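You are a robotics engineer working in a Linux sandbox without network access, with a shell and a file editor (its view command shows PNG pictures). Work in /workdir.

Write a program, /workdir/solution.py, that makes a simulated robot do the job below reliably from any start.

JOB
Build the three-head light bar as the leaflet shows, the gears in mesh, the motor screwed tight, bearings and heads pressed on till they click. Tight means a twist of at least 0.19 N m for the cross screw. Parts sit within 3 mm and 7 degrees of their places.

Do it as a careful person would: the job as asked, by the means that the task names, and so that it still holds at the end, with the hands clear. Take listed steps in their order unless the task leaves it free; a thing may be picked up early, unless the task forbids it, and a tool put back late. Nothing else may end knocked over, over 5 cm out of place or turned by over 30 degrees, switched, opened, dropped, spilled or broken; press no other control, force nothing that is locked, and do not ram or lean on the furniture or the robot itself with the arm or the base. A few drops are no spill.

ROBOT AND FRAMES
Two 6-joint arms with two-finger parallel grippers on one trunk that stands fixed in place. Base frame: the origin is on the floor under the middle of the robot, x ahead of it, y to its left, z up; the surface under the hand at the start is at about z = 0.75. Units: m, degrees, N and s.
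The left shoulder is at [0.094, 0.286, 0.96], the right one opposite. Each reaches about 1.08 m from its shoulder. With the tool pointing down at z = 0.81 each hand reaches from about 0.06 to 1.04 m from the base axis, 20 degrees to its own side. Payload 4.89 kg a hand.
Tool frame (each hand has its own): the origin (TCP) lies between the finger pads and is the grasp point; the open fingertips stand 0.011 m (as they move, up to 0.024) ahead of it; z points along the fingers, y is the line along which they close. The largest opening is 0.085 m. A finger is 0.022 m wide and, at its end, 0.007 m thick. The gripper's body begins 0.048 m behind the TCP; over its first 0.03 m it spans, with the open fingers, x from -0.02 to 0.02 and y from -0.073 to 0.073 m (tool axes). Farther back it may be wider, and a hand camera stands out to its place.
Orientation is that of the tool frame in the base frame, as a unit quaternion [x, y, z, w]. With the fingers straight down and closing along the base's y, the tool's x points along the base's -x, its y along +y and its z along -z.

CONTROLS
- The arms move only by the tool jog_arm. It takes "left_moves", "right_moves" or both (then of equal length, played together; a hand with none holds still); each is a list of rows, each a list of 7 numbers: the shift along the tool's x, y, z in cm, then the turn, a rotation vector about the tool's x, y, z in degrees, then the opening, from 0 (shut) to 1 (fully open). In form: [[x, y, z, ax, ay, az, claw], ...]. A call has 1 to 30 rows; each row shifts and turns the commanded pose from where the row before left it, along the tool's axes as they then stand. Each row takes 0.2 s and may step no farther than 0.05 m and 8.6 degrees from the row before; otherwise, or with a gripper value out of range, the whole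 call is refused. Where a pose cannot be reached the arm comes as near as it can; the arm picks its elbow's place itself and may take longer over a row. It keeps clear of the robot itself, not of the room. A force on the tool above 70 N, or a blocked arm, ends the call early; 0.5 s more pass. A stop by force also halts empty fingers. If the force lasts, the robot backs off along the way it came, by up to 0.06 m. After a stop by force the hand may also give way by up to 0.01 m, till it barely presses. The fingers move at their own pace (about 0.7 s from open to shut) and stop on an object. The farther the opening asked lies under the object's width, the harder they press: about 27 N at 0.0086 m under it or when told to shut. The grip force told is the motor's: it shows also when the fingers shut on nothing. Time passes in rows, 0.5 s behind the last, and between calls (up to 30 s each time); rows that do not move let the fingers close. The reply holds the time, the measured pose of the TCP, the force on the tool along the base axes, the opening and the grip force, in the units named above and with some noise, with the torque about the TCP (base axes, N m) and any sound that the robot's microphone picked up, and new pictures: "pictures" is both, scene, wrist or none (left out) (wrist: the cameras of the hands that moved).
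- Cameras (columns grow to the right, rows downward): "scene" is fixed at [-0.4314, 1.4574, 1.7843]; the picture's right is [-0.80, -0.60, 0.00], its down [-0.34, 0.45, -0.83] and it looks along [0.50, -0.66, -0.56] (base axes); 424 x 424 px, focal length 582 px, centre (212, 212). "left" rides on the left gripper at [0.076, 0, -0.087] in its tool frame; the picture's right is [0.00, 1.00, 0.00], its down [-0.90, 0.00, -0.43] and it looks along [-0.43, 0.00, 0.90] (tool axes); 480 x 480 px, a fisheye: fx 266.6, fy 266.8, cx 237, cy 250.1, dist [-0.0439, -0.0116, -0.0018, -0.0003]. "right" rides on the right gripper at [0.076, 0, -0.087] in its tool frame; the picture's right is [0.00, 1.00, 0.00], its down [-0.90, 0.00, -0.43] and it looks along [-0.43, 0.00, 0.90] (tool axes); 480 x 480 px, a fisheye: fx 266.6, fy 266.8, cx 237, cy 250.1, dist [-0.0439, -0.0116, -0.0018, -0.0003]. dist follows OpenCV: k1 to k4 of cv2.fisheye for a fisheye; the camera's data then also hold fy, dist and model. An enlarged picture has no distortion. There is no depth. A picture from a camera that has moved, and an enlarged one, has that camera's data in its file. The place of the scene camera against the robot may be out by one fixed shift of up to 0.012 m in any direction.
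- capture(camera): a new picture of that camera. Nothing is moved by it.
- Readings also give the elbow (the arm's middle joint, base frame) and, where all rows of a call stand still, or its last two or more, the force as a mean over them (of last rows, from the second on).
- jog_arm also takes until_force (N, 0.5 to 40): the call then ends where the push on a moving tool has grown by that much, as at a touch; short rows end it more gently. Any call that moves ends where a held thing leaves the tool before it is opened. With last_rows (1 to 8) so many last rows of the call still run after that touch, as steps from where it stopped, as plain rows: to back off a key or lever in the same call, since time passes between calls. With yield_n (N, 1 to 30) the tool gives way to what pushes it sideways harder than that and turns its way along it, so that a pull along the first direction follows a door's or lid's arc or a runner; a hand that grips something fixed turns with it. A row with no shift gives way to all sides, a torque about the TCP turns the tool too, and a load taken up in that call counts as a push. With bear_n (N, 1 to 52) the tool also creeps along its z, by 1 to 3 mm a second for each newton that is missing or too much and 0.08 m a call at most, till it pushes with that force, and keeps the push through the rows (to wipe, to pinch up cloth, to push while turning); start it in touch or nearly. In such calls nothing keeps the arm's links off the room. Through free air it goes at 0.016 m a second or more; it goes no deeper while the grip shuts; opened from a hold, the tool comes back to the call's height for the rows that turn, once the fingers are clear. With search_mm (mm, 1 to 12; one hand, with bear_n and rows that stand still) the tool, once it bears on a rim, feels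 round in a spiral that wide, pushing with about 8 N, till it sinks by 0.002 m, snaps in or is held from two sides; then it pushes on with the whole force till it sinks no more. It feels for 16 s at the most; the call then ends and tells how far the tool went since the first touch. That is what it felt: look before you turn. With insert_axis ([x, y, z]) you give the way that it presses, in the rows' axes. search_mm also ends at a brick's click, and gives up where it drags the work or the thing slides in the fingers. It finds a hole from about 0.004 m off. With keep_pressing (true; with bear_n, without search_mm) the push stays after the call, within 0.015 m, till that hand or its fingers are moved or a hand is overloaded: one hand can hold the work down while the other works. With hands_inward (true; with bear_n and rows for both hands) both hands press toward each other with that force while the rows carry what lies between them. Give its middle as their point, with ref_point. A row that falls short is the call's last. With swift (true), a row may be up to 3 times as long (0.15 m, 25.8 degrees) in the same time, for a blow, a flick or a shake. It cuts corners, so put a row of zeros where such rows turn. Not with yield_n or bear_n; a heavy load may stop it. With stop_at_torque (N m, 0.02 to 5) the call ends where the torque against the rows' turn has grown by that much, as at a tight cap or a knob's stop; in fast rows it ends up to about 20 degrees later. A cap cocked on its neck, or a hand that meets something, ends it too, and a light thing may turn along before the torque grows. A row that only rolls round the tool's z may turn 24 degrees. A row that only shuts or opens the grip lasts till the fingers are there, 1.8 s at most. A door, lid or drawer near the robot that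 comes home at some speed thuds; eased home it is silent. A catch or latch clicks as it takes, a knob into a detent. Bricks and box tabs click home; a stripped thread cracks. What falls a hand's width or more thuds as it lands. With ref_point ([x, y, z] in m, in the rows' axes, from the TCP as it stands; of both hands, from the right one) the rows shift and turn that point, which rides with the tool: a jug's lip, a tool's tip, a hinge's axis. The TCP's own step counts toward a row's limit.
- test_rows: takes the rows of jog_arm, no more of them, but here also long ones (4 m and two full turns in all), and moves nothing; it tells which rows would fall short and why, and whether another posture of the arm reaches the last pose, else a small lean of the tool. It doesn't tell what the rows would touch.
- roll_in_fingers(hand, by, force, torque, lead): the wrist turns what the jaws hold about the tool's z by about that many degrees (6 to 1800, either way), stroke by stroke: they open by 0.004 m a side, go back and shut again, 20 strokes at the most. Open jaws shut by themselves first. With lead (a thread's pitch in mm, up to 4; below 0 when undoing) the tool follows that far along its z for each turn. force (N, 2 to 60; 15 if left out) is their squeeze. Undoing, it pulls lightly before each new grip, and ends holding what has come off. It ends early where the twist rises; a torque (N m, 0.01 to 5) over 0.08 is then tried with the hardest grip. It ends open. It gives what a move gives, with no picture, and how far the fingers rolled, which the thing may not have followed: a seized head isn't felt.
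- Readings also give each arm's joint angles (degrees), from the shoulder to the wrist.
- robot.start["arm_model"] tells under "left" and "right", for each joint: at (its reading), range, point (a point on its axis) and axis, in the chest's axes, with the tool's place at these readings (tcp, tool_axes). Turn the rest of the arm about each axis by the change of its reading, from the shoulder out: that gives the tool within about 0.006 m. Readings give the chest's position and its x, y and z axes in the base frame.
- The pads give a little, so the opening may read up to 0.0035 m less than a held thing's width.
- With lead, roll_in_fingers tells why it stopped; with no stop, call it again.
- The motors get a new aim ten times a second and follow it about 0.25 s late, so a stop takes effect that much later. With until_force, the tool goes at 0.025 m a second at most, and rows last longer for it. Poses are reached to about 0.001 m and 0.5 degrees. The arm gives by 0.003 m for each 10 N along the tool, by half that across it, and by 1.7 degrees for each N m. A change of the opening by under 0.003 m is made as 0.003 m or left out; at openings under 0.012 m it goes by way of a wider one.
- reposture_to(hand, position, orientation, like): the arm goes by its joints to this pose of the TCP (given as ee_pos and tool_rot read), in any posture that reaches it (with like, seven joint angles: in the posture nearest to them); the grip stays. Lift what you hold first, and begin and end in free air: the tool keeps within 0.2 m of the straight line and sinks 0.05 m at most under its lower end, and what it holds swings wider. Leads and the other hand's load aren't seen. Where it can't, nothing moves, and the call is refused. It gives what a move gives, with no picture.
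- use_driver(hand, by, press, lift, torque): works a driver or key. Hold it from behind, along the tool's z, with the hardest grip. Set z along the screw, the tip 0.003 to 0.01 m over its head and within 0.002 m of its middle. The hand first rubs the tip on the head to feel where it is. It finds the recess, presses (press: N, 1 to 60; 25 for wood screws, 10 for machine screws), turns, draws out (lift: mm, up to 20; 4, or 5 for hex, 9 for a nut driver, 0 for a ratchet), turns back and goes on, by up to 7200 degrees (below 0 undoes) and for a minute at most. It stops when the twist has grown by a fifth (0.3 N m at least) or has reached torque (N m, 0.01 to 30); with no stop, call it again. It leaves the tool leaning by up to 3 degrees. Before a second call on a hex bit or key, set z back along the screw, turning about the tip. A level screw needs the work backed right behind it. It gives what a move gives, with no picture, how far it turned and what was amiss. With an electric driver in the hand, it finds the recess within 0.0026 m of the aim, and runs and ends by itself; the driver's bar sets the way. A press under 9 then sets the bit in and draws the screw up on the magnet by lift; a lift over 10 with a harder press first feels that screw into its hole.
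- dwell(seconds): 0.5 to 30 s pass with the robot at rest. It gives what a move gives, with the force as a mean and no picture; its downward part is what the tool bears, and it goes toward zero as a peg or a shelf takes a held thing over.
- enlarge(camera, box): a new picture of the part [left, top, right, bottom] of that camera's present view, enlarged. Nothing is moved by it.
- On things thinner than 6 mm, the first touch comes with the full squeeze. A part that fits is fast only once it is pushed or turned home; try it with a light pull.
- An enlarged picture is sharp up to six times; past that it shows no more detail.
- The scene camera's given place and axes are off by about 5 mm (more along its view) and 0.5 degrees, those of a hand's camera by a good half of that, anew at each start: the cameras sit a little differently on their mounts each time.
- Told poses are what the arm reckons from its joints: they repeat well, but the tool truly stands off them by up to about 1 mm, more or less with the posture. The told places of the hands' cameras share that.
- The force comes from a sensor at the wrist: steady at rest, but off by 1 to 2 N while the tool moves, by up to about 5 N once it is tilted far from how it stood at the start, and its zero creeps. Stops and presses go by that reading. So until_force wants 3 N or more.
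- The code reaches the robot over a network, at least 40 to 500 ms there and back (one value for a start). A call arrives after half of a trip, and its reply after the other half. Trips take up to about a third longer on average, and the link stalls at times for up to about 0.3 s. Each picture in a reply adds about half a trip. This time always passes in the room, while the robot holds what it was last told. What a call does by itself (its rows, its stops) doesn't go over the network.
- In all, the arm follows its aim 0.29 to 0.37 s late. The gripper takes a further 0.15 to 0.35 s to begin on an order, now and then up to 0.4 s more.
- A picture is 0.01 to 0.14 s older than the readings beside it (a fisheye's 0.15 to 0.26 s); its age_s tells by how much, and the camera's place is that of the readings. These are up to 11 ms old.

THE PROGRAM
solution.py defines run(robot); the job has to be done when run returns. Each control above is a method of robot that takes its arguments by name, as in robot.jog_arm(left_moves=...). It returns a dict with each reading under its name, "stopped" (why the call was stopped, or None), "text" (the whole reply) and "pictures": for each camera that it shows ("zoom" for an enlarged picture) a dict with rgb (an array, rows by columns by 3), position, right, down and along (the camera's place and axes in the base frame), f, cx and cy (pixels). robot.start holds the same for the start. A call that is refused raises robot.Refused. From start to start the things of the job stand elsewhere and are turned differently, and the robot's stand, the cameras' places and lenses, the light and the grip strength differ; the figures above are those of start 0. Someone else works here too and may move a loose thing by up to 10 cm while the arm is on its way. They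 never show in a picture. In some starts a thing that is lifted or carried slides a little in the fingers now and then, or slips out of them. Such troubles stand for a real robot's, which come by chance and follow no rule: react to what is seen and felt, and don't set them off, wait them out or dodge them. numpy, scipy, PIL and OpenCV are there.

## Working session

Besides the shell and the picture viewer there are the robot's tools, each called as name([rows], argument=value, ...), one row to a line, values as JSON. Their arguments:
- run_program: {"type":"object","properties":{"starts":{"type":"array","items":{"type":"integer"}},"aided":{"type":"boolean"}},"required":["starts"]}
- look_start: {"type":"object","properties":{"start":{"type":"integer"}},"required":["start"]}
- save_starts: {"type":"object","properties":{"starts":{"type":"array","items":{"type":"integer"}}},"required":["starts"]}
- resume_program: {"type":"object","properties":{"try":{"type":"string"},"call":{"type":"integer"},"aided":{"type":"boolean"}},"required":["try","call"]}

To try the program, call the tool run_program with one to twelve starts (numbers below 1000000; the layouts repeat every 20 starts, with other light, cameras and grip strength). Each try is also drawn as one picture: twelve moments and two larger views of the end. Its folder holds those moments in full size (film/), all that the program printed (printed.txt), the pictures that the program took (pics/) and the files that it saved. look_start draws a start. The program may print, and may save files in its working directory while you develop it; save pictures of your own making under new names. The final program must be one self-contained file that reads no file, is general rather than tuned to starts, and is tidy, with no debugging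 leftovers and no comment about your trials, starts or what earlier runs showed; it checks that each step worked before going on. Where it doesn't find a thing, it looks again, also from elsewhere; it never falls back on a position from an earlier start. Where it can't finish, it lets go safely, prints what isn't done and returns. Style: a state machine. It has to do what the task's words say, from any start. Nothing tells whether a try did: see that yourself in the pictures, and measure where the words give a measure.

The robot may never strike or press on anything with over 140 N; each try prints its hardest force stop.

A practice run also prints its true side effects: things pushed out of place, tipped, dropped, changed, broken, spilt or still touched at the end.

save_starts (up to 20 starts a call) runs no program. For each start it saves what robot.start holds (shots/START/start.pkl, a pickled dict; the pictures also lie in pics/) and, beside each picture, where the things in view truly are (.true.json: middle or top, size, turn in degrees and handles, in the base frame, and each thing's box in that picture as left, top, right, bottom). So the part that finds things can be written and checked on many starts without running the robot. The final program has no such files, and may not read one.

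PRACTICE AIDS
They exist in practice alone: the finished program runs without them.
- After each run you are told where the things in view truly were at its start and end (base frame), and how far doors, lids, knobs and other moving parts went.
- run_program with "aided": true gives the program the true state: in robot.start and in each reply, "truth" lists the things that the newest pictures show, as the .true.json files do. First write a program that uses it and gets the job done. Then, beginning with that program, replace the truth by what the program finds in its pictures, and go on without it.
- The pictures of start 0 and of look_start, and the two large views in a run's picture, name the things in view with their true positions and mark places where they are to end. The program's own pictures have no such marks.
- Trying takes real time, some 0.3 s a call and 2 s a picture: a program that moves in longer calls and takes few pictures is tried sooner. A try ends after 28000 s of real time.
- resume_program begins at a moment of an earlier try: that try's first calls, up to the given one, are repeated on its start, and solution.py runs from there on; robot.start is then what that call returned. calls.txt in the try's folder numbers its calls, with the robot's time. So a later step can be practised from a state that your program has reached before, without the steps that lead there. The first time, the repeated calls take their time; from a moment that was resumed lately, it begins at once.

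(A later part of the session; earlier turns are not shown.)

run_program(starts=[10,11,12,13], aided=true)

```text
start 10: the program ran to its end; ended at 1594 s after 538 calls; force stops 0; side effects: none; picture: runs/016_start10/film.png
truly, at the start (base frame, m): short bar chassis middle [0.488, 0.163, 0.783], turned -87.0 degrees; geared spindle middle [0.423, 0.568, 0.785], turned -93.0 degrees; geared spindle middle [0.793, 0.4, 0.785], turned -144.0 degrees; geared spindle middle [0.519, 0.532, 0.785], turned -144.0 degrees; idler gear middle [0.482, 0.439, 0.76], turned 108.0 degrees; motor sleeve middle [0.398, 0.076, 0.763], turned -7.0 degrees; end block middle [0.674, 0.278, 0.768], turned 132.0 degrees; idler gear middle [0.337, 0.208, 0.76], turned 116.0 degrees; motor sleeve middle [0.579, 0.278, 0.763], turned -99.0 degrees; end block middle [0.632, 0.15, 0.768], turned -58.0 degrees; drive motor middle [0.352, 0.447, 0.772], turned 92.0 degrees; ball bearing middle [0.691, 0.423, 0.756], turned -50.0 degrees; beam head middle [0.652, 0.067, 0.77], turned 165.0 degrees; ball bearing middle [0.684, 0.371, 0.756], turned -107.0 degrees; beam head middle [0.426, -0.233, 0.77], turned 20.0 degrees; ball bearing middle [0.596, 0.614, 0.756], turned 139.0 degrees
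truly, at the end (base frame, m): short bar chassis middle [0.488, 0.163, 0.783], turned -87.0 degrees; geared spindle middle [0.493, 0.042, 0.82], turned -88.0 degrees; geared spindle middle [0.489, 0.145, 0.82], turned -137.0 degrees; geared spindle middle [0.484, 0.249, 0.82], turned -150.0 degrees; idler gear middle [0.491, 0.094, 0.805], turned 113.0 degrees; motor sleeve middle [0.518, 0.295, 0.796], turned -7.0 degrees; end block middle [0.479, 0.337, 0.776], turned 93.0 degrees; idler gear middle [0.486, 0.197, 0.805], turned -169.0 degrees; motor sleeve middle [0.444, 0.291, 0.796], turned 168.0 degrees; end block middle [0.496, -0.01, 0.776], turned -87.0 degrees; drive motor middle [0.481, 0.293, 0.817], turned -88.0 degrees; beam head middle [0.484, 0.249, 0.865], turned 168.0 degrees; beam head middle [0.489, 0.145, 0.865], turned 24.0 degrees; beam head middle [0.493, 0.042, 0.865], turned -7.0 degrees; cross screw middle [0.518, 0.295, 0.809], turned -176.0 degrees
[383 t1185 screw1tight_drive] drive: the screw does not go in: the bit has found no recess
[392 t1264 screw1tight_drive] drive: the screw does not go in: None
[538 t1594 end_finish] The light bar is built.

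start 11: the program ran to its end; ended at 1742 s after 591 calls; force stops 0; side effects: none; picture: runs/016_start11/film.png
truly, at the start (base frame, m): short bar chassis middle [0.545, 0.05, 0.783], turned -90.0 degrees; geared spindle middle [0.504, 0.322, 0.785], turned 158.0 degrees; geared spindle middle [0.502, 0.461, 0.785], turned 102.0 degrees; geared spindle middle [0.631, 0.293, 0.791], turned -52.0 degrees; idler gear middle [0.656, 0.098, 0.76], turned -71.0 degrees; motor sleeve middle [0.456, 0.002, 0.763], turned -105.0 degrees; end block middle [0.725, 0.069, 0.768], turned -173.0 degrees; idler gear middle [0.43, 0.095, 0.76], turned 83.0 degrees; motor sleeve middle [0.44, -0.209, 0.763], turned -4.0 degrees; end block middle [0.664, -0.092, 0.768], turned -152.0 degrees; drive motor middle [0.378, 0.188, 0.772], turned -161.0 degrees; ball bearing middle [0.791, 0.365, 0.756], turned -13.0 degrees; beam head middle [0.574, -0.328, 0.77], turned -171.0 degrees; ball bearing middle [0.739, 0.205, 0.756], turned -102.0 degrees; beam head middle [0.505, -0.242, 0.77], turned 65.0 degrees; ball bearing middle [0.777, 0.288, 0.756], turned -12.0 degrees
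truly, at the end (base frame, m): short bar chassis middle [0.545, 0.05, 0.783], turned -90.0 degrees; geared spindle middle [0.545, 0.033, 0.82], turned 159.0 degrees; geared spindle middle [0.545, -0.071, 0.82], turned 112.0 degrees; geared spindle middle [0.545, 0.136, 0.82], turned -55.0 degrees; idler gear middle [0.545, 0.084, 0.805], turned 6.0 degrees; end block middle [0.545, 0.224, 0.776], turned 90.0 degrees; idler gear middle [0.545, -0.019, 0.805], turned 46.0 degrees; end block middle [0.545, -0.123, 0.776], turned -90.0 degrees; drive motor middle [0.544, 0.18, 0.817], turned 89.0 degrees; beam head middle [0.545, 0.033, 0.865], turned -121.0 degrees; beam head middle [0.545, 0.136, 0.865], turned 15.0 degrees; beam head middle [0.545, -0.071, 0.865], turned 115.0 degrees
[329 t728 screw1rundown_fetch] fetch: the fingers missed the driver
[392 t982 screw1rundown_drive] drive: the screw does not go in: None
[417 t1170 screw2tight_drive] drive: the screw does not go in: the bit has found no recess
[591 t1742 end_finish] The light bar is built.

start 12: the program ran to its end; ended at 1394 s after 532 calls; force stops 0; side effects: none; picture: runs/016_start12/film.png
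truly, at the start (base frame, m): short bar chassis middle [0.592, 0.19, 0.783], turned -94.0 degrees; geared spindle middle [0.884, 0.461, 0.785], turned -27.0 degrees; geared spindle middle [0.687, 0.539, 0.791], turned -67.0 degrees; geared spindle middle [0.773, 0.44, 0.785], turned -69.0 degrees; idler gear middle [0.589, 0.446, 0.76], turned -92.0 degrees; motor sleeve middle [0.43, 0.4, 0.763], turned -86.0 degrees; end block middle [0.777, 0.305, 0.768], turned -58.0 degrees; idler gear middle [0.451, 0.3, 0.76], turned 131.0 degrees; motor sleeve middle [0.684, -0.032, 0.763], turned -83.0 degrees; end block middle [0.754, 0.14, 0.768], turned -2.0 degrees; drive motor middle [0.502, 0.473, 0.772], turned 166.0 degrees; ball bearing middle [0.493, 0.135, 0.756], turned -173.0 degrees; beam head middle [0.81, 0.181, 0.77], turned -85.0 degrees; ball bearing middle [0.526, 0.585, 0.756], turned -100.0 degrees; beam head middle [0.626, -0.184, 0.77], turned 112.0 degrees; ball bearing middle [0.579, 0.666, 0.756], turned -12.0 degrees
truly, at the end (base frame, m): short bar chassis middle [0.592, 0.19, 0.783], turned -94.0 degrees; geared spindle middle [0.584, 0.069, 0.82], turned -8.0 degrees; geared spindle middle [0.591, 0.173, 0.82], turned -77.0 degrees; geared spindle middle [0.599, 0.276, 0.82], turned -59.0 degrees; idler gear middle [0.587, 0.121, 0.805], turned -76.0 degrees; motor sleeve middle [0.564, 0.322, 0.796], turned -179.0 degrees; end block middle [0.604, 0.364, 0.776], turned -94.0 degrees; idler gear middle [0.595, 0.224, 0.805], turned -156.0 degrees; end block middle [0.58, 0.017, 0.776], turned -94.0 degrees; drive motor middle [0.601, 0.319, 0.817], turned 85.0 degrees; beam head middle [0.599, 0.276, 0.865], turned -89.0 degrees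; beam head middle [0.584, 0.069, 0.865], turned 108.0 degrees; beam head middle [0.591, 0.172, 0.865], turned 139.0 degrees
[532 t1394 end_finish] The light bar is built.

start 13: the program ran to its end; ended at 1382 s after 454 calls; force stops 0; side effects: lb tools pz is still touched; picture: runs/016_start13/film.png
truly, at the start (base frame, m): short bar chassis middle [0.462, 0.119, 0.783], turned -91.0 degrees; geared spindle middle [0.726, 0.563, 0.785], turned 70.0 degrees; geared spindle middle [0.534, 0.397, 0.785], turned -93.0 degrees; geared spindle middle [0.588, 0.653, 0.785], turned -32.0 degrees; idler gear middle [0.346, 0.244, 0.76], turned 83.0 degrees; motor sleeve middle [0.344, 0.356, 0.763], turned -1.0 degrees; end block middle [0.633, 0.28, 0.768], turned 144.0 degrees; idler gear middle [0.402, 0.546, 0.76], turned -7.0 degrees; motor sleeve middle [0.643, 0.009, 0.763], turned 69.0 degrees; end block middle [0.593, 0.149, 0.768], turned 14.0 degrees; drive motor middle [0.335, 0.506, 0.772], turned 177.0 degrees; ball bearing middle [0.682, 0.475, 0.756], turned -80.0 degrees; beam head middle [0.385, -0.222, 0.77], turned -166.0 degrees; ball bearing middle [0.397, 0.61, 0.756], turned -118.0 degrees; beam head middle [0.436, -0.126, 0.77], turned 126.0 degrees; ball bearing middle [0.537, 0.471, 0.756], turned -170.0 degrees
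truly, at the end (base frame, m): short bar chassis middle [0.462, 0.119, 0.783], turned -91.0 degrees; geared spindle middle [0.461, 0.1, 0.82], turned 73.0 degrees; geared spindle middle [0.463, 0.204, 0.82], turned -91.0 degrees; geared spindle middle [0.459, -0.003, 0.82], turned -44.0 degrees; idler gear middle [0.462, 0.153, 0.805], turned 169.0 degrees; motor sleeve middle [0.427, 0.249, 0.796], turned -79.0 degrees; end block middle [0.633, 0.28, 0.768], turned 144.0 degrees; idler gear middle [0.461, 0.049, 0.805], turned -8.0 degrees; motor sleeve middle [0.501, 0.247, 0.796], turned 71.0 degrees; end block middle [0.593, 0.149, 0.768], turned 14.0 degrees; drive motor middle [0.464, 0.248, 0.817], turned 89.0 degrees; beam head middle [0.385, -0.222, 0.77], turned -166.0 degrees; beam head middle [0.436, -0.126, 0.77], turned 126.0 degrees; beam head middle [0.523, -0.211, 0.77], turned 38.0 degrees; cross screw middle [0.501, 0.248, 0.809], turned 15.0 degrees; cross screwdriver middle [0.668, -0.134, 0.94], turned -57.0 degrees
[66 t161 bearing1_align] align: the left arm stopped: stopped in row 4 (left hand): the held thing left the tool; the commanded pose is now the measured one
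[427 t1273 screw1tight_drive] drive: the screw does not go in: the bit has found no recess
[430 t1280 screw1tight_drive] drive: the driver does not sit in the fingers as it should
[433 t1285 screw1tight_drive] drive: the driver does not sit in the fingers as it should
[436 t1290 screw1tight_drive] drive: the driver does not sit in the fingers as it should
[445 t1365 screw1tight_drive] drive: the screw does not go in: the bit has found no recess
[448 t1372 screw1tight_stow] stow: the driver does not sit in the fingers as it should
[451 t1377 screw1tight_stow] stow: the driver does not sit in the fingers as it should
[454 t1382 screw1tight_stow] stow: the driver does not sit in the fingers as it should
[454 t1382 screw1tight_stow] Not done: screw 1 tight, driver back in its stand, head 1, head 2, head 3, end block 1, end block 2
```

```bash
cd /workdir; sed -n '/CHOOSE bearing 2/,/FETCH screw 1 run/p' runs/016_start12/log.txt | cut -c1-170
```

```text
[81 t176] CHOOSE bearing 2 cpu19
[81 t176] FETCH bearing 2 cpu20 left final room6.0 yaw0 tilt0
[84 t181]     fit 010 BEARING m0.99 d [-0.07  0.19  0.24] r [-0. -0.  0.] at [525.3 585.1 750.2] inhand [  -0.4   -0.  -115.2]
[88 t189]     {'until_force': 6} [525.3 585.3 778.7] F [0.0, -1.2, 0.5] w 0.0377
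[90 t192] ALIGN bearing 2 cpu20
[92 t196]     fit 011 BEARING m0.78 d [0.14 0.12 0.13] r [ 0.08 -0.05 -0.  ] at [592.4 173.  802.7] inhand [  0.2   0.1 -28.5]
[92 t196]     fit 012 BEARING m0.78 d [0.45 0.14 0.05] r [ 0.29  0.14 -0.  ] at [592.2 173.1 802.9] inhand [  0.    0.2 -28.3]
[93 t196]     fit 013 work m0.71 d [-0.16 -0.38  0.06] r [-0.    0.   -0.02] at [592.  190.5 749.8] inhand [ -1.6  17.5 -81.4]
[93 t196] SEAT bearing 2 cpu20
[97 t204]     {'until_force': 5} [591.  172.2 814.5] F [-0.5, -1.5, -0.4] w 0.0255 stopped in row 6 (left hand): TOUCH
[98 t205]     {'bear_n': 8} [590.9 172.3 812.9] F [-3.05, -1.42, 5.24] w 0.0255
[99 t206] PRESS bearing 2 cpu20
[103 t212]     {'until_force': 4} [591.  172.1 820.5] F [-0.5, -0.6, 1.0] w 0.0133 stopped in row 5 (left hand): TOUCH
[104 t214]     {'bear_n': 20} [591.  172.  820.2] F [-4.67, 0.69, 16.75] w 0.0135
[105 t215]     {'bear_n': 27} [590.4 172.  819.1] F [-5.69, 0.13, 24.58] w 0.0135 heard: snap
[107 t219] CHECK bearing 2 cpu20
[108 t219]     fit 014 BEARING m0.89 d [ 0.16 -0.19  0.51] r [ 0.   -0.22  0.  ] at [590.9 172.3 783.3] inhand [  1.1  -0.3 -77.2]
[108 t219] >> done: bearing 2
[108 t219] CHOOSE bearing 3 cpu20
[108 t219] FETCH bearing 3 cpu21 left final room6.0 yaw0 tilt0
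[111 t224]     fit 015 BEARING m0.99 d [0.25 0.17 0.23] r [-0. -0. -0.] at [579.1 666.2 750.2] inhand [   1.1    0.7 -115.5]
[115 t232]     {'until_force': 6} [579.  666.8 778.1] F [-0.2, -0.9, -0.1] w 0.0377
[117 t236] ALIGN bearing 3 cpu21
[119 t241]     fit 016 BEARING m0.80 d [-0.31  0.15  0.24] r [ 0.13 -0.13  0.  ] at [582.5  69.1 803.3] inhand [ -0.    0.2 -27.8]
[119 t241]     fit 017 BEARING m0.80 d [-0.02  0.19  0.61] r [0.52 0.   0.  ] at [582.2  69.2 803.6] inhand [ -0.3   0.2 -27.5]
[120 t241]     fit 018 work m0.92 d [ 0.24 -0.52 -0.  ] r [-0.    0.    0.02] at [592.2 190.  749.8] inhand [  1.2 121.5 -81. ]
[120 t241] SEAT bearing 3 cpu21
[124 t248]     {'until_force': 5} [583.4  69.4 812.4] F [0.0, -0.9, 0.4] w 0.0252 stopped in row 7 (left hand): TOUCH
[125 t249] PRESS bearing 3 cpu21
[129 t256]     {'until_force': 4} [583.4  69.1 820.2] F [-0.3, -1.1, 1.3] w 0.0133 stopped in row 5 (left hand): TOUCH
[130 t257]     {'bear_n': 20} [583.8  69.  819.9] F [-3.07, 0.17, 15.99] w 0.0133
[131 t259]     {'bear_n': 27} [583.5  69.2 819. ] F [-4.85, -0.32, 24.23] w 0.0133 heard: snap
[133 t262] CHECK bearing 3 cpu21
[134 t262]     fit 019 BEARING m0.89 d [-0.04  0.23  0.47] r [ 0.01 -0.21 -0.  ] at [583.3  69.5 783.3] inhand [  1.5   0.2 -76.9]
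[134 t262] >> done: bearing 3
[134 t262] CHOOSE spindle 1 cpu21
[134 t262] FETCH spindle 1 cpu22 left final room6.0 yaw-0 tilt0
[137 t267]     fit 020 SPINDLE m0.62 d [0.07 0.01 0.04] r [ 0.   -0.    0.56] at [772.8 440.5 750. ] inhand [   0.2    1.2 -125.6]
[141 t279]     {'until_force': 6} [772.5 440.8 804.3] F [-0.4, -0.9, 0.2] w 0.0328
[143 t282] ALIGN spindle 1 cpu23
[145 t286]     fit 021 SPINDLE m0.65 d [ 0.1  -0.02 -0.01] r [-0.03 -0.    0.2 ] at [598.3 275.  811.8] inhand [  0.4  -0.  -54.3]
[145 t286]     fit 022 SPINDLE m0.69 d [ 0.13  0.19 -0.03] r [-0.6   0.37  0.06] at [598.1 274.9 812.1] inhand [  0.2  -0.2 -54. ]
[146 t286]     fit 023 work m0.90 d [0.02 0.7  0.09] r [0.   0.   0.02] at [592.2 190.7 749.9] inhand [ -11.   -84.1 -115.8]
[146 t286] SEAT spindle 1 cpu23
[148 t291]     {'until_force': 5} [598.2 275.8 839.4] F [-0.5, -0.8, 0.7] w 0.0208 stopped in row 10 (left hand): TOUCH
[151 t296] CHECK spindle 1 cpu23
[152 t296]     fit 024 SPINDLE m0.80 d [0.37 0.05 0.1 ] r [0.02 0.36 0.05] at [598.6 275.5 785. ] inhand [   0.6    0.3 -114.4]
[152 t296] >> done: spindle 1
[152 t296] CHOOSE spindle 2 cpu23
[152 t296] FETCH spindle 2 cpu23 left final room6.0 yaw-0 tilt0
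[155 t300]     fit 025 SPINDLE m0.52 d [0.01 0.15 0.07] r [-0.    0.    0.47] at [686.8 538.6 756.1] inhand [   1.2   -0.  -125.9]
[159 t311]     {'until_force': 6} [687.  538.8 809.8] F [-0.1, -0.4, 0.4] w 0.0335
[161 t314] ALIGN spindle 2 cpu24
[163 t319]     fit 026 SPINDLE m0.69 d [-0.05  0.36  0.03] r [-0.    0.01 -0.01] at [591.5 173.  813.2] inhand [ -0.    0.4 -53.8]
[163 t319]     fit 027 SPINDLE m0.70 d [ 0.28  0.28 -0.22] r [ 0.19 -0.05  0.06] at [591.4 173.  813.7] inhand [ -0.2   0.4 -53.3]
[164 t319]     fit 028 work m0.66 d [-0.09 -0.19 -0.09] r [-0.    0.    0.01] at [592.1 190.5 749.8] inhand [  -2.9   17.9 -117.1]
[164 t319] SEAT spindle 2 cpu24
[166 t324]     {'until_force': 5} [590.8 172.2 838.8] F [-0.1, -0.7, 0.7] w 0.0208 stopped in row 11 (left hand): TOUCH
[169 t328] CHECK spindle 2 cpu24
[170 t328]     fit 029 SPINDLE m0.79 d [ 0.01 -0.19  0.15] r [0.01 0.41 0.2 ] at [590.5 172.4 785. ] inhand [  -0.8   -0.  -113.6]
[170 t328] >> done: spindle 2
[170 t328] CHOOSE spindle 3 cpu24
[170 t328] FETCH spindle 3 cpu24 left final room6.0 yaw-10 tilt0
[173 t333]     fit 030 SPINDLE m0.56 d [-0.05  0.03  0.05] r [ 0.    0.   -0.53] at [884.  461.  750.1] inhand [   1.7    1.9 -124.3]
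[175 t341]     {'until_force': 6} [884.  460.9 804.8] F [-0.3, -0.7, 0.0] w 0.0335
[177 t344] ALIGN spindle 3 cpu25
[179 t350]     fit 031 SPINDLE m0.66 d [0.09 0.13 0.01] r [-0.03  0.01  0.  ] at [582.8  70.4 812.5] inhand [  0.3   0.1 -54.9]
[179 t350]     fit 032 SPINDLE m0.72 d [ 0.32  0.18 -0.48] r [-0.18 -0.1  -0.03] at [582.6  70.4 813.1] inhand [  0.1   0.1 -54.3]
[180 t350]     fit 033 work m0.94 d [ 0.09 -0.24  0.15] r [ 0.    0.   -0.01] at [592.2 190.3 750. ] inhand [  10.2  119.8 -117.6]
[180 t350] SEAT spindle 3 cpu25
[184 t358]     {'until_force': 5} [583.3  69.1 840.4] F [-0.3, -0.9, 0.6] w 0.0208 stopped in row 10 (left hand): TOUCH
[187 t362] CHECK spindle 3 cpu25
[188 t362]     fit 034 SPINDLE m0.78 d [ 0.18 -0.45  0.12] r [-0.    0.38 -0.12] at [583.3  69.1 785.1] inhand [   0.5    0.1 -115.1]
[188 t362] >> done: spindle 3
[188 t362] CHOOSE idler 1 cpu25
[188 t362] FETCH idler 1 cpu26 left final room6.0 yaw-0 tilt0
[191 t367]     fit 035 IDLER m0.77 d [-0.1   0.03 -0.04] r [0.   0.   0.45] at [450.6 300.2 750. ] inhand [   0.5   -0.8 -115.1]
[195 t376]     {'until_force': 6} [450.  300.4 784. ] F [-0.5, -0.7, 0.5] w 0.0333
[197 t379] ALIGN idler 1 cpu27
[199 t384]     fit 036 IDLER m0.85 d [ 0.92 -0.02  0.03] r [-0.01 -0.01  0.2 ] at [595.  225.2 859.5] inhand [  1.8  -0.  -34. ]
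[199 t384]     fit 037 IDLER m0.85 d [ 0.37 -0.01 -0.59] r [-0.06 -0.02  0.17] at [595.  225.2 859.6] inhand [  1.7  -0.  -33.9]
[200 t384]     fit 038 work m0.75 d [ 0.52  0.13 -0.01] r [ 0.    0.   -0.01] at [592.2 190.8 750. ] inhand [ -31.1   -4.7 -143.9]
[200 t384] SEAT idler 1 cpu27
[202 t390]     {'until_force': 5} [594.6 222.7 828.8] F [0.1, -0.6, 0.1] w 0.0195 stopped in row 17 (left hand): TOUCH
[205 t394] CHECK idler 1 cpu27
[206 t394]     fit 039 IDLER m0.69 d [-0.16 -0.22 -0.13] r [ 0.08 -0.02  0.16] at [594.8 224.  794.8] inhand [  1.6  -0.1 -93.5]
[206 t394] >> done: idler 1
[206 t394] CHOOSE idler 2 cpu27
[206 t394] FETCH idler 2 cpu28 left final room6.0 yaw80 tilt0
[209 t398]     fit 040 IDLER m0.77 d [-0.12  0.09 -0.04] r [-0.    0.01  0.92] at [588.9 446.4 750. ] inhand [   0.9   -1.5 -115.4]
[211 t404]     {'until_force': 6} [589.2 446.3 783.5] F [-0.2, -1.1, 0.6] w 0.0335
[213 t407] ALIGN idler 2 cpu28
[215 t412]     fit 041 IDLER m0.82 d [-0.13  0.14 -0.02] r [-0.06  0.01  0.61] at [586.8 121.3 858.5] inhand [  0.2   0.1 -33.6]
[215 t412]     fit 042 IDLER m0.81 d [-0.07  0.16 -0.08] r [-0.59  0.08  0.41] at [586.9 121.3 858.4] inhand [  0.2   0.1 -33.7]
[216 t412]     fit 043 work m0.79 d [-0.22  0.3   0.05] r [-0.  0.  0.] at [591.8 190.6 750. ] inhand [  69.1   13.3 -141.7]
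[216 t412] SEAT idler 2 cpu29
[220 t421]     {'until_force': 5} [586.9 121.5 828.5] F [0.4, -1.1, 0.1] w 0.0195 stopped in row 17 (left hand): TOUCH
[223 t426] CHECK idler 2 cpu29
[224 t426]     fit 044 IDLER m0.77 d [-0.14 -0.13 -0.12] r [ 0.06  0.09 -0.04] at [586.9 121.2 794.9] inhand [ -0.2  -0.2 -93. ]
[224 t426] >> done: idler 2
[224 t426] CHOOSE sleeve 1 cpu29
[224 t426] FETCH sleeve 1 cpu30 left final room6.0 yaw90 tilt0
[227 t432]     fit 045 SLEEVE m0.99 d [-0.07 -0.04 -0.06] r [ 0. -0. -0.] at [429.8 400.7 749.9] inhand [   1.1   -0.8 -114.7]
[229 t438]     {'until_force': 6} [429.8 400.3 781.6] F [-0.4, -0.6, 0.1] w 0.0283
[231 t441] ALIGN sleeve 1 cpu30
[233 t446]     fit 046 SLEEVE m0.57 d [0.18 0.17 0.04] r [ 0.01 -0.02 -0.  ] at [565.4 322.9 831.6] inhand [  0.5   0.2 -31.6]
[233 t446]     fit 047 SLEEVE m0.59 d [-0.34  0.16  0.59] r [-0.05  0.17  0.  ] at [564.3 323.  832.9] inhand [ -0.6   0.1 -30.3]
[234 t446]     fit 048 work m0.93 d [ 0.58  0.17 -0.08] r [-0.  0. -0.] at [592.4 190.8 749.9] inhand [  36.7 -129.2 -114.2]
[234 t446] SEAT sleeve 1 cpu31
[236 t452]     {'until_force': 5} [564.7 321.9 814. ] F [0.8, -0.7, 1.5] w 0.0161 stopped in row 21 (left hand): TOUCH
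[239 t457] CHECK sleeve 1 cpu31
[240 t457]     fit 049 SLEEVE m0.29 d [-0.58  0.09 -0.22] r [ 0.02 -0.27  0.  ] at [564.5 322.3 782.7] inhand [  0.2   0.6 -91. ]
[240 t457] >> done: sleeve 1
[240 t457] CHOOSE sleeve 2 cpu31
[240 t457] FETCH sleeve 2 cpu32 left final room6.0 yaw-0 tilt0
[243 t462]     fit 050 SLEEVE m0.98 d [-0.16  0.23 -0.05] r [ 0. -0. -0.] at [683.8 -31.6 750. ] inhand [  -0.4   -1.5 -114.8]
[245 t469]     {'until_force': 6} [684.1 -31.5 781.8] F [-0.1, -1.5, 0.6] w 0.0276
[247 t472] ALIGN sleeve 2 cpu32
[249 t476]     fit 051 SLEEVE m0.86 d [ 0.39  0.2  -0.01] r [ 0.   -0.13 -0.  ] at [638.3 317.  830.6] inhand [  0.4   0.2 -32. ]
[249 t476]     fit 052 SLEEVE m0.83 d [ 0.47  0.2  -0.48] r [ 0.03 -0.41 -0.  ] at [638.2 317.  830.9] inhand [  0.3   0.2 -31.7]
[250 t476]     fit 053 work m0.96 d [ 0.01 -0.02 -0.05] r [ 0.    0.   -0.01] at [592.4 190.8 749.9] inhand [ -36.1 -128.8 -113.2]
[250 t476] SEAT sleeve 2 cpu33
[252 t483]     {'until_force': 5} [638.8 316.4 815.1] F [-0.3, -1.3, 0.9] w 0.0161 stopped in row 21 (left hand): TOUCH
[255 t488] CHECK sleeve 2 cpu33
[256 t488]     fit 054 SLEEVE m0.34 d [ 0.07 -0.02  0.05] r [ 0.01 -0.    0.  ] at [638.9 316.7 782.9] inhand [  0.6   0.3 -91.9]
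[256 t488] >> done: sleeve 2
[256 t488] CHOOSE motor 1 cpu33
[256 t488] FETCH motor 1 cpu33 left final room6.0 yaw-14 tilt0
[259 t492]     fit 055 MOTOR m0.68 d [-0.08 -0.22 -0.  ] r [ 0.   -0.    0.32] at [502.2 472.9 750. ] inhand [  -0.3    0.3 -115.5]
[261 t498]     {'until_force': 6} [501.9 472.6 794.5] F [-0.4, -0.7, 0.5] w 0.0543
[263 t502] ALIGN motor 1 cpu34
[265 t507]     fit 056 MOTOR m0.90 d [0.25 0.19 0.16] r [-0.01  0.06  0.07] at [601.2 318.8 824. ] inhand [  0.2   0.2 -44.4]
[265 t507]     fit 057 MOTOR m0.83 d [-0.17  0.17  0.49] r [-0.06  0.09  0.07] at [601.1 319.  824.2] inhand [  0.1   0.1 -44.2]
[266 t507]     fit 058 work m0.98 d [ 0.09 -0.28 -0.19] r [-0.   -0.    0.02] at [592.2 190.7 749.7] inhand [ 129.1    1.8 -118. ]
[266 t507] SEAT motor 1 cpu34
[270 t514]     {'until_force': 5} [601.7 319.5 839.4] F [0.0, -1.0, -1.7] w 0.0421 stopped in row 10 (left hand): TOUCH
[273 t519] CHECK motor 1 cpu34
[274 t519]     fit 059 MOTOR m0.89 d [0.12 0.04 0.06] r [-0.06 -0.02 -0.22] at [601.6 319.2 794.8] inhand [  -0.1   -0.5 -104.4]
[274 t519] >> done: motor 1
[274 t519] CHOOSE screw 1 cpu34
[274 t519] FETCH screw 1 cpu35 left final room6.0 yaw-90 tilt0
[277 t524]     fit 060 SCREW m0.76 d [ 0.11  0.04 -0.02] r [0. 0. 0.] at [415.4 123.9 750. ] inhand [  -0.9   -0.1 -116.6]
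[281 t532]     {'until_force': 6} [414.7 124.4 783.8] F [0.0, -0.9, 0.5] w 0.0229
[283 t535] ALIGN screw 1 cpu35
[285 t540]     fit 061 SCREW m0.62 d [ 0.54 -0.14 -0.05] r [ 0.11  0.1  -0.  ] at [565.  321.9 837. ] inhand [  1.   -0.1 -33.9]
[285 t540]     fit 062 SCREW m0.79 d [ 0.5   0.24 -0.57] r [ 2.61  0.33 -0.  ] at [565.5 322.6 836.4] inhand [  1.5   0.7 -34.5]
[286 t540]     fit 063 work m0.97 d [ 0.36 -0.29 -0.  ] r [-0.   -0.   -0.01] at [592.5 190.4 749.7] inhand [  38.7 -129.6 -120.4]
[286 t540] SEAT screw 1 cpu35
[290 t548]     {'until_force': 5} [563.2 322.6 840. ] F [0.1, -0.8, 0.5] w 0.0109 stopped in row 8 (left hand): TOUCH
[293 t552] CHECK screw 1 cpu35
[294 t552]     fit 064 SCREW m0.69 d [-0.9   0.32 -0.16] r [0.01 0.09 0.  ] at [564.2 322.1 805.9] inhand [  1.6   0.8 -94. ]
[294 t552] >> done: screw 1
[294 t552] CHOOSE screw 2 cpu35
[294 t552] FETCH screw 2 cpu37 right PASS room6.0 yaw-50 tilt0
[298 t565]     fit 065 SCREW m0.74 d [ 0.07 -0.24 -0.04] r [-0.  0.  0.] at [ 809.1 -141.9  750. ] inhand [   0.8   -0.2 -117.7]
[302 t575]     {'until_force': 6} [ 809.7 -141.3  783.5] F [-0.1, -0.6, 0.9] w 0.0231
[304 t578] SET_DOWN screw 2 cpu39
[306 t586]     {'until_force': 4} [661.6 -58.3 783.3] F [0.6, -0.6, 2.2] w 0.0109 stopped in row 13 (right hand): TOUCH
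[308 t589] CHOOSE screw 2 cpu39
[308 t589] FETCH screw 2 cpu39 left final room6.0 yaw50 tilt0
[313 t603]     fit 066 SCREW m0.74 d [ 0.21  0.01 -0.03] r [0. 0. 0.] at [661.  -59.7 750. ] inhand [  -0.     0.9 -116.9]
[316 t610]     {'until_force': 6} [661.  -59.5 784.4] F [-0.5, -1.0, 0.7] w 0.0231
[318 t613] ALIGN screw 2 cpu40
[320 t618]     fit 067 SCREW m0.85 d [ 0.17 -0.04 -0.14] r [-0.25  0.03 -0.  ] at [637.5 316.2 837.3] inhand [  0.1  -0.1 -34.6]
[320 t618]     fit 068 SCREW m0.86 d [ 0.08 -0.13 -0.22] r [-0.97  0.17 -0.  ] at [637.9 316.  836.7] inhand [  0.5  -0.3 -35.2]
[321 t618]     fit 069 work m0.95 d [-0.84  0.31 -0.07] r [-0.    0.    0.05] at [591.8 190.7 749.6] inhand [ -36.8 -128.6 -122.1]
[321 t618] SEAT screw 2 cpu40
[323 t622]     {'until_force': 5} [638.3 316.3 840.6] F [-0.1, -0.4, 0.9] w 0.0104 stopped in row 8 (left hand): TOUCH
[326 t627] CHECK screw 2 cpu40
[327 t627]     fit 070 SCREW m0.73 d [-0.    0.02 -0.03] r [-0.    0.05 -0.  ] at [638.  316.7 806. ] inhand [ -0.4  -0.4 -94.8]
[327 t627] >> done: screw 2
[327 t627] CHOOSE screw 1 run down cpu40
[327 t627] FETCH screw 1 run down cpu40 left final room6.0 yaw-1 tilt0
```

```bash
cd /workdir && for s in 10 13; do echo == $s; sed -n '/FETCH screw 1 run/,/FETCH head 1/p' runs/016_start$s/log.txt | cut -c1-330; done
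```

```text
== 10
[312 t656] FETCH screw 1 run down cpu39 left final room6.0 yaw1 tilt0
[315 t662]     fit 070 HANDLE m0.47 d [ 0.34 -0.62 -0.03] r [-0.34 -0.37  0.  ] at [ 599.1 -152.5  750. ] inhand [   1.6   -2.3 -249.7]
[317 t671]     {'until_force': 6} [ 599.9 -153.   918.7] F [0.0, 0.2, 0.5] w 0.0425
[319 t676] DRIVE screw 1 run down cpu39
[321 t681]     fit 071 HANDLE m0.62 d [-0.05  0.47 -0.01] r [-0.03 -0.02  0.  ] at [445.9 291.4 842.1] inhand [  -0.4    0.4 -168.8]
[321 t681]     fit 072 HANDLE m0.77 d [0.11 0.44 0.96] r [-0.08 -0.91  0.  ] at [445.9 289.2 842.5] inhand [   1.8    0.3 -168.4]
[322 t681]     fit 073 work m0.99 d [-0.56  0.57  0.01] r [ 0.   -0.    0.02] at [488.2 164.7 749.8] inhand [ 127.8   36.9 -261.5]
[326 t749]     {'hand': 'left', 'by': 1950, 'press': 10, 'lift': 4, 'torque': 0.1} [443.7 288.  986.4] F [-0.1, -0.2, -1.1] w 0.0266 turned: 815.0
[327 t750] DRIVE screw 1 run down cpu39
[329 t754]     fit 074 HANDLE m0.73 d [0.32 0.13 0.03] r [ 0.06 -0.    0.  ] at [444.3 291.4 842.1] inhand [   2.1    0.5 -168.3]
[329 t754]     fit 075 HANDLE m0.72 d [-0.07  0.26  0.39] r [ 0.31 -0.4   0.  ] at [444.9 290.7 842.3] inhand [   2.9    1.1 -168. ]
[330 t754]     fit 076 work m0.99 d [0.02 0.2  0.02] r [-0. -0.  0.] at [488.4 164.7 749.8] inhand [ 132.2   39.5 -258.2]
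[334 t808]     {'hand': 'left', 'by': 1135.0, 'press': 10, 'lift': 4, 'torque': 0.1} [444.  288.4 984.7] F [-0.6, 0.2, -1.1] w 0.0266 turned: 583.0
[335 t810] DRIVE screw 1 run down cpu40
[337 t813]     fit 077 HANDLE m0.66 d [ 0.26 -0.1   0.01] r [ 0.05 -0.02  0.  ] at [445.3 291.7 839.9] inhand [   2.4    0.5 -168.3]
[337 t813]     fit 078 HANDLE m0.76 d [ 0.05 -0.02  0.54] r [ 0.1  -0.71  0.  ] at [445.5 290.7 840.7] inhand [   3.3    0.7 -167.4]
[338 t813]     fit 079 work m0.99 d [ 0.08 -0.51  0.01] r [ 0. -0. -0.] at [487.9 164.5 749.8] inhand [ 133.3   36.6 -255.8]
[342 t870]     {'hand': 'left', 'by': 552.0, 'press': 10, 'lift': 4, 'torque': 0.1} [443.8 287.5 978.7] F [0.2, -0.2, -0.7] w 0.0266 turned: 549.0
[343 t871] >> done: screw 1 run down
[343 t871] CHOOSE screw 2 tight cpu40
[343 t871] DRIVE screw 2 tight cpu40
[345 t874]     fit 080 HANDLE m0.79 d [0.04 0.16 0.01] r [ 0.01 -0.01  0.  ] at [518.8 295.4 844.3] inhand [   2.4    0.7 -168.3]
[345 t874]     fit 081 HANDLE m0.97 d [-0.09  0.19  0.66] r [ 0.04 -0.68 -0.  ] at [518.9 294.7 845.3] inhand [   3.2    0.8 -167.3]
[346 t874]     fit 082 work m0.99 d [-0.06  0.7  -0.01] r [-0.   -0.    0.03] at [488.7 164.6 749.8] inhand [ 133.3  -36.2 -260.3]
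[350 t936]     {'hand': 'left', 'by': 4400, 'press': 10, 'lift': 4, 'torque': 0.3} [517.4 289.3 986.8] F [0.4, -0.1, -1.1] w 0.0266 turned: 483.0
[351 t938] DRIVE screw 2 tight cpu40
[353 t941]     fit 083 HANDLE m0.97 d [ 0.02 -0.05  0.03] r [-0.02  0.02 -0.  ] at [519.5 294.7 842.8] inhand [   3.2    0.7 -167.3]
[353 t941]     fit 084 HANDLE m0.98 d [ 0.03 -0.09  0.28] r [-0.06 -0.35 -0.  ] at [519.5 294.3 843.4] inhand [   3.6    0.6 -166.7]
[354 t941]     fit 085 work m0.99 d [ 0.27 -0.19 -0.15] r [-0.    0.    0.02] at [488.5 164.3 749.6] inhand [ 134.9  -36.6 -256.1]
[358 t997]     {'hand': 'left', 'by': 3917.0, 'press': 10, 'lift': 4, 'torque': 0.3} [517.9 289.  985.3] F [0.1, 0.1, -1.4] w 0.0266 turned: 583.0
[359 t998] DRIVE screw 2 tight cpu41
[361 t1002]     fit 086 HANDLE m0.95 d [ 0.01 -0.15  0.02] r [-0.04  0.01 -0.  ] at [518.7 295.2 841.3] inhand [   3.2    0.5 -167.3]
[361 t1002]     fit 087 HANDLE m0.98 d [ 0.06 -0.19  0.26] r [-0.09 -0.38 -0.01] at [518.6 294.7 841.9] inhand [   3.6    0.3 -166.7]
[362 t1002]     fit 088 work m0.99 d [ 0.01 -0.03 -0.03] r [ 0.    0.   -0.02] at [488.5 164.3 749.6] inhand [ 135.1  -35.3 -255.3]
[366 t1061]     {'hand': 'left', 'by': 3334.0, 'press': 10, 'lift': 4, 'torque': 0.3} [519.1 289.4 983.6] F [0.2, 0.5, -1.3] w 0.0266 turned: 581.0
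[367 t1062] DRIVE screw 2 tight cpu41
[369 t1066]     fit 089 HANDLE m0.94 d [0.1  0.19 0.03] r [0.05 0.01 0.  ] at [518.9 294.2 839.5] inhand [   3.3    0.7 -167.2]
[369 t1066]     fit 090 HANDLE m0.94 d [-0.19  0.2   0.35] r [ 0.06 -0.18  0.  ] at [519.  293.9 839.8] inhand [   3.5    0.8 -167. ]
[370 t1066]     fit 091 work m0.99 d [-0.    0.06 -0.06] r [-0.    0.    0.01] at [488.5 164.4 749.6] inhand [ 134.1  -36.  -253.3]
[374 t1110]     {'hand': 'left', 'by': 2753.0, 'press': 10, 'lift': 4, 'torque': 0.3} [518.1 289.5 976.1] F [0.3, 0.3, -0.8] w 0.0295 turned: 327.0 stopped: the twist has grown
[375 t1111] >> done: screw 2 tight
[375 t1111] CHOOSE screw 1 tight cpu41
[375 t1111] DRIVE screw 1 tight cpu41
[377 t1114]     fit 092 HANDLE m0.53 d [ 0.87 -0.12  0.07] r [0.05 0.04 0.  ] at [445.1 290.3 839.1] inhand [   4.1    0.7 -167.2]
[377 t1114]     fit 093 HANDLE m0.74 d [0.1  0.02 0.31] r [-0.06 -0.23 -0.  ] at [445.1 290.3 840.5] inhand [   4.     0.6 -165.8]
[378 t1114]     fit 094 work m0.99 d [-0.21 -0.11  0.15] r [ 0.    0.   -0.03] at [488.3 164.5 749.7] inhand [ 134.4   37.3 -252.8]
[382 t1184]     {'hand': 'left', 'by': 2453.0, 'press': 10, 'lift': 4, 'torque': 0.3} [444.4 288.8 979.4] F [-0.05, 0.36, 2.16] w 0.0292 turned: 0.0 stopped: the bit has found no recess
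[383 t1185] >> drive: the screw does not go in: the bit has found no recess
[383 t1185] RECOVER screw 1 tight cpu41
[384 t1188] DRIVE screw 1 tight cpu41
[386 t1193]     fit 095 HANDLE m0.74 d [ 0.18 -0.32 -0.02] r [-0.02 -0.05 -0.  ] at [445.5 291.4 838.5] inhand [   4.2    0.3 -165.8]
[386 t1193]     fit 096 HANDLE m0.71 d [ 0.14 -0.3   0.27] r [-0.06 -0.25 -0.  ] at [445.5 291.1 838.7] inhand [   4.5    0.2 -165.6]
[387 t1193]     fit 097 work m0.99 d [ 0.1  -0.25 -0.01] r [ 0.   -0.   -0.02] at [488.1 164.4 749.7] inhand [ 136.1   35.9 -250.5]
[391 t1263]     {'hand': 'left', 'by': 2453.0, 'press': 10, 'lift': 4, 'torque': 0.3} [436.8 290.8 979.8] F [-0.5, 0.2, -1.4] w 0.0288 turned: 150.0
[392 t1264] >> drive: the screw does not go in: None
[392 t1264] RECOVER screw 1 tight cpu42
[393 t1267] DRIVE screw 1 tight cpu42
[395 t1271]     fit 098 HANDLE m0.60 d [-0.43 -0.03 -0.  ] r [0.08 0.03 0.  ] at [444.7 291.6 838.4] inhand [   3.7    0.4 -165.8]
[395 t1271]     fit 099 HANDLE m0.66 d [-0.22  0.08 -0.45] r [0.18 0.55 0.01] at [445.  292.6 838.3] inhand [   2.8    0.7 -166. ]
[396 t1271]     fit 100 work m0.99 d [-0.01 -0.14  0.07] r [ 0.    0.   -0.01] at [487.9 164.4 749.8] inhand [ 136.1   37.1 -249.6]
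[400 t1293]     {'hand': 'left', 'by': 2303.0, 'press': 10, 'lift': 4, 'torque': 0.3} [445.8 286.8 975.7] F [0.5, 0.8, -0.5] w 0.0295 turned: 16.0 stopped: the twist has grown
[401 t1295] >> done: screw 1 tight
[401 t1295] CHOOSE driver back in its stand cpu42
[401 t1295] STOW driver back in its stand cpu42
[403 t1300]     fit 101 HANDLE m0.49 d [0.12 0.09 0.01] r [-0.    0.01 -0.  ] at [ 600.5 -152.4  842.7] inhand [   3.9    0.5 -165.8]
[403 t1300]     fit 102 HANDLE m0.62 d [-0.35  0.06 -0.9 ] r [-0.22  0.75 -0.  ] at [ 599.2 -152.9  842.9] inhand [   2.6    0.1 -165.6]
[404 t1300]     fit 103 STAND m0.17 d [ 0.43 -0.16  0.04] r [ 0.  0. -0.] at [ 599.2 -152.   750. ] inhand [   5.6    1.7 -258.4]
[404 t1300]     fit 104 STAND m0.50 d [ 0.39 -1.32 -0.06] r [ 0.11  0.03 -3.56] at [ 600.8 -153.7  749.9] inhand [   7.2   -0.1 -258.5]
[407 t1310]     {'until_force': 5} [ 602.2 -153.9  917. ] F [-0.4, 0.2, 1.3] w 0.0292 stopped in row 25 (left hand): TOUCH
[409 t1315] >> done: driver back in its stand
[409 t1315] CHOOSE head 1 cpu42
[409 t1315] FETCH head 1 cpu43 left final room6.0 yaw0 tilt0
== 13
[358 t730] FETCH screw 1 run down cpu47 left final room6.0 yaw4 tilt0
[361 t735]     fit 074 HANDLE m0.57 d [-0.04  0.16  0.03] r [ 0.15  0.06 -0.  ] at [ 673.4 -134.   750. ] inhand [  -0.9   -0.9 -250.9]
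[365 t746]     {'until_force': 6} [ 671.2 -135.7  918.1] F [-0.5, 0.4, 0.4] w 0.0424
[367 t751] DRIVE screw 1 run down cpu47
[369 t756]     fit 075 HANDLE m0.64 d [ 0.76 -0.09  0.04] r [ 0.03  0.02 -0.  ] at [428.8 249.  842.1] inhand [   1.    -0.  -168.3]
[369 t756]     fit 076 HANDLE m0.69 d [ 0.1  -0.03  0.27] r [ 0.3  -0.31  0.  ] at [429.3 248.6 842.6] inhand [   1.4    0.5 -167.7]
[370 t756]     fit 077 work m0.99 d [ 0.12 -0.08  0.22] r [0.   0.   0.04] at [462.2 119.6 750.2] inhand [ 129.4   34.8 -261. ]
[374 t825]     {'hand': 'left', 'by': 1950, 'press': 10, 'lift': 4, 'torque': 0.1} [425.8 249.3 987.4] F [-0.7, 0.7, -1.0] w 0.0268 turned: 630.0
[375 t826] DRIVE screw 1 run down cpu47
[377 t830]     fit 078 HANDLE m0.68 d [-0.12 -0.01 -0.  ] r [ 0.05 -0.01  0.  ] at [427.6 249.4 842.9] inhand [   0.9    0.  -168.3]
[377 t830]     fit 079 HANDLE m0.94 d [-0.    0.02  0.55] r [ 0.22 -0.63  0.  ] at [427.9 248.7 843.8] inhand [   1.6    0.4 -167.4]
[378 t830]     fit 080 work m0.99 d [-0.2  -0.31 -0.02] r [-0.   -0.   -0.04] at [461.8 119.8 750.2] inhand [ 130.    35.8 -261.1]
[382 t887]     {'hand': 'left', 'by': 1320.0, 'press': 10, 'lift': 4, 'torque': 0.1} [426.6 249.4 985. ] F [0.1, 0.2, -0.7] w 0.0268 turned: 683.0
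[383 t888] DRIVE screw 1 run down cpu48
[385 t892]     fit 081 HANDLE m0.91 d [0.17 0.2  0.03] r [0.03 0.   0.  ] at [426.9 250.2 840.8] inhand [   1.8    0.6 -167.3]
[385 t892]     fit 082 HANDLE m0.98 d [-0.13  0.19  0.56] r [ 0.04 -0.42  0.  ] at [426.9 249.5 841.3] inhand [   2.4    0.6 -166.9]
[386 t892]     fit 083 work m0.99 d [0.02 0.37 0.07] r [-0. -0.  0.] at [462.1 119.8 750.3] inhand [ 132.3   38.3 -256.7]
[390 t948]     {'hand': 'left', 'by': 637.0, 'press': 10, 'lift': 4, 'torque': 0.1} [425.9 249.6 979. ] F [0.6, 1.0, -0.1] w 0.0268 turned: 634.0
[391 t949] >> done: screw 1 run down
[391 t949] CHOOSE screw 2 tight cpu48
[391 t949] DRIVE screw 2 tight cpu48
[393 t952]     fit 084 HANDLE m0.91 d [-0.09  0.1   0.01] r [ 0.   -0.01 -0.  ] at [500.6 248.6 844.5] inhand [   1.7    0.7 -167.3]
[393 t952]     fit 085 HANDLE m0.92 d [-0.19  0.07  0.57] r [ 0.02 -0.45 -0.  ] at [500.5 247.9 844.9] inhand [   2.3    0.7 -166.9]
[394 t952]     fit 086 work m0.99 d [ 0.    0.01 -0.02] r [-0.   -0.    0.03] at [462.2 119.8 750.2] inhand [ 131.8  -35.3 -260.7]
[398 t1028]     {'hand': 'left', 'by': 4400, 'press': 10, 'lift': 4, 'torque': 0.3} [502.  245.9 987. ] F [-0.5, 0.8, -0.9] w 0.0268 turned: 509.0
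[399 t1029] DRIVE screw 2 tight cpu48
[401 t1033]     fit 087 HANDLE m0.84 d [-0.04  0.03  0.01] r [ 0. -0.  0.] at [501.5 247.9 842.4] inhand [   1.7    0.8 -167.3]
[401 t1033]     fit 088 HANDLE m0.85 d [ 0.13 -0.02  0.47] r [ 0.02 -0.58 -0.  ] at [501.5 247.2 843.2] inhand [   2.3    0.7 -166.5]
[402 t1033]     fit 089 work m0.99 d [ 0.01  0.41 -0.11] r [-0.   -0.    0.02] at [462.7 119.7 750.1] inhand [ 131.3  -34.6 -258.9]
[404 t1087]     {'hand': 'left', 'by': 3891.0, 'press': 10, 'lift': 4, 'torque': 0.3} [500.9 245.4 984.9] F [-0.2, 0.7, -0.5] w 0.0268 turned: 662.0
[405 t1088] DRIVE screw 2 tight cpu48
[407 t1092]     fit 090 HANDLE m0.76 d [-0.05 -0.19 -0.01] r [-0.01 -0.03 -0.  ] at [501.9 248.3 841.3] inhand [   1.7    0.5 -167.3]
[407 t1092]     fit 091 HANDLE m0.85 d [ 0.12 -0.28  0.46] r [ 0.01 -0.61 -0.  ] at [501.8 247.6 842.1] inhand [   2.3    0.5 -166.5]
[408 t1092]     fit 092 work m0.99 d [-0.14 -0.43  0.02] r [ 0.    0.   -0.01] at [462.2 119.9 750.1] inhand [ 131.5  -37.2 -257.2]
[410 t1145]     {'hand': 'left', 'by': 3229.0, 'press': 10, 'lift': 4, 'torque': 0.3} [501.  245.7 982.6] F [-0.8, 0.6, -0.7] w 0.0268 turned: 583.0
[411 t1146] DRIVE screw 2 tight cpu49
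[413 t1150]     fit 093 HANDLE m0.72 d [ 0.4  -0.15  0.06] r [-0.02  0.03 -0.  ] at [501.8 248.7 839.3] inhand [   2.     0.4 -167.3]
[413 t1150]     fit 094 HANDLE m0.91 d [ 0.03 -0.25  0.63] r [-0.02 -0.6  -0.  ] at [501.7 248.  840.2] inhand [   2.7    0.3 -166.4]
[414 t1150]     fit 095 work m0.99 d [ 0.07 -0.14  0.01] r [-0.  0.  0.] at [462.1 119.8 750.2] inhand [ 132.5  -37.2 -255. ]
[418 t1195]     {'hand': 'left', 'by': 2646.0, 'press': 10, 'lift': 4, 'torque': 0.3} [502.1 246.1 976.1] F [-0.4, 0.5, 0.0] w 0.03 turned: 102.0 stopped: the twist has grown
[419 t1196] >> done: screw 2 tight
[419 t1196] CHOOSE screw 1 tight cpu49
[419 t1196] DRIVE screw 1 tight cpu49
[421 t1202]     fit 096 HANDLE m0.41 d [0.81 0.12 0.14] r [-0.01  0.11 -0.  ] at [427.8 247.3 839.5] inhand [   3.3    0.4 -166.2]
[421 t1202]     fit 097 HANDLE m0.40 d [ 0.02  0.1  -0.17] r [-0.03  0.22 -0.  ] at [427.8 248.8 840.4] inhand [   1.8    0.3 -165.4]
[422 t1202]     fit 098 work m0.95 d [ 0.01 -0.51 -0.06] r [-0.    0.    0.01] at [461.6 119.8 750.1] inhand [ 132.2   34.2 -253.6]
[426 t1271]     {'hand': 'left', 'by': 2453.0, 'press': 10, 'lift': 4, 'torque': 0.3} [428.8 259.2 976.6] F [-0.72, 0.8, 1.59] w 0.0268 turned: 0.0 stopped: the bit has found no recess
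[427 t1273] >> drive: the screw does not go in: the bit has found no recess
[427 t1273] RECOVER screw 1 tight cpu49
[428 t1275] DRIVE screw 1 tight cpu49
[430 t1280]     fit 099 HANDLE m0.40 d [ 0.12 -0.07  0.02] r [0.02 0.02 0.  ] at [427.3 248.5 839.5] inhand [   3.4    0.3 -166.2]
[430 t1280]     fit 100 HANDLE m0.40 d [-0.    0.01  0.05] r [0.08 0.04 0.  ] at [427.4 249.2 839.8] inhand [   2.7    0.5 -165.9]
[430 t1280] >> drive: the driver does not sit in the fingers as it should
[430 t1280] RECOVER screw 1 tight cpu50
[431 t1283] DRIVE screw 1 tight cpu50
[433 t1285]     fit 101 HANDLE m0.37 d [ 0.43 -0.04  0.08] r [0.01 0.06 0.  ] at [427.6 249.3 838.8] inhand [   3.7    0.3 -166.2]
[433 t1285]     fit 102 HANDLE m0.37 d [-0.    0.03 -0.03] r [0.06 0.05 0.  ] at [427.8 250.2 839.4] inhand [   2.7    0.5 -165.5]
[433 t1285] >> drive: the driver does not sit in the fingers as it should
[433 t1285] RECOVER screw 1 tight cpu50
[434 t1288] DRIVE screw 1 tight cpu50
[436 t1290]     fit 103 HANDLE m0.40 d [ 0.15 -0.05  0.03] r [0.01 0.02 0.  ] at [427.  248.8 839. ] inhand [   3.4    0.3 -166.2]
[436 t1290]     fit 104 HANDLE m0.40 d [-0.    0.04  0.06] r [0.08 0.07 0.  ] at [427.2 249.5 839.3] inhand [   2.7    0.5 -165.9]
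[436 t1290] >> drive: the driver does not sit in the fingers as it should
[436 t1290] RECOVER screw 1 tight cpu50
[437 t1293] DRIVE screw 1 tight cpu50
[439 t1295]     fit 105 HANDLE m0.41 d [ 0.09 -0.07  0.02] r [0.02 0.01 0.  ] at [427.5 248.9 838.8] inhand [   3.4    0.3 -166.2]
[439 t1295]     fit 106 HANDLE m0.43 d [-0.01  0.01  0.07] r [0.08 0.   0.  ] at [427.7 249.5 839.1] inhand [   2.8    0.5 -165.9]
[440 t1295]     fit 107 work m0.93 d [ 0.25 -0.09 -0.06] r [ 0.    0.   -0.01] at [461.5 119.6 750. ] inhand [ 133.7   36.5 -252.7]
[444 t1364]     {'hand': 'left', 'by': 2453.0, 'press': 10, 'lift': 4, 'torque': 0.3} [428.7 256.4 974.8] F [-0.85, 0.69, 2.87] w 0.0268 turned: 0.0 stopped: the bit has found no recess
[445 t1365] >> drive: the screw does not go in: the bit has found no recess
[445 t1365] RECOVER screw 1 tight cpu50
[446 t1367] STOW screw 1 tight cpu50
[448 t1372]     fit 108 HANDLE m0.40 d [0.23 0.01 0.05] r [-0.01  0.03 -0.  ] at [ 673.2 -134.3  840.7] inhand [   3.6    0.3 -166.2]
[448 t1372]     fit 109 HANDLE m0.38 d [-0.02 -0.03  0.14] r [-0.03 -0.07 -0.  ] at [ 672.9 -134.4  841.1] inhand [   3.2    0.2 -165.8]
[448 t1372] >> stow: the driver does not sit in the fingers as it should
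[448 t1372] RECOVER screw 1 tight cpu50
[449 t1374] STOW screw 1 tight cpu50
[451 t1377]     fit 110 HANDLE m0.39 d [0.23 0.03 0.05] r [-0.01  0.03  0.  ] at [ 673.7 -134.5  839.8] inhand [   3.6    0.3 -166.2]
[451 t1377]     fit 111 HANDLE m0.22 d [-0.31 -0.09 -0.6 ] r [0.3  0.64 0.01] at [ 671.6 -134.2  830.1] inhand [   1.6    0.8 -175.9]
[451 t1377] >> stow: the driver does not sit in the fingers as it should
[451 t1377] RECOVER screw 1 tight cpu50
[452 t1379] STOW screw 1 tight cpu50
[454 t1382]     fit 112 HANDLE m0.40 d [0.23 0.01 0.05] r [-0.01  0.03  0.  ] at [ 673.5 -133.9  840. ] inhand [   3.6    0.3 -166.2]
[454 t1382]     fit 113 HANDLE m0.37 d [-0.02 -0.01  0.14] r [-0.02 -0.07 -0.  ] at [ 673.2 -134.   840.4] inhand [   3.2    0.3 -165.8]
[454 t1382] >> stow: the driver does not sit in the fingers as it should
[454 t1382] >> Not done: screw 1 tight, driver back in its stand, head 1, head 2, head 3, end block 1, end block 2
```

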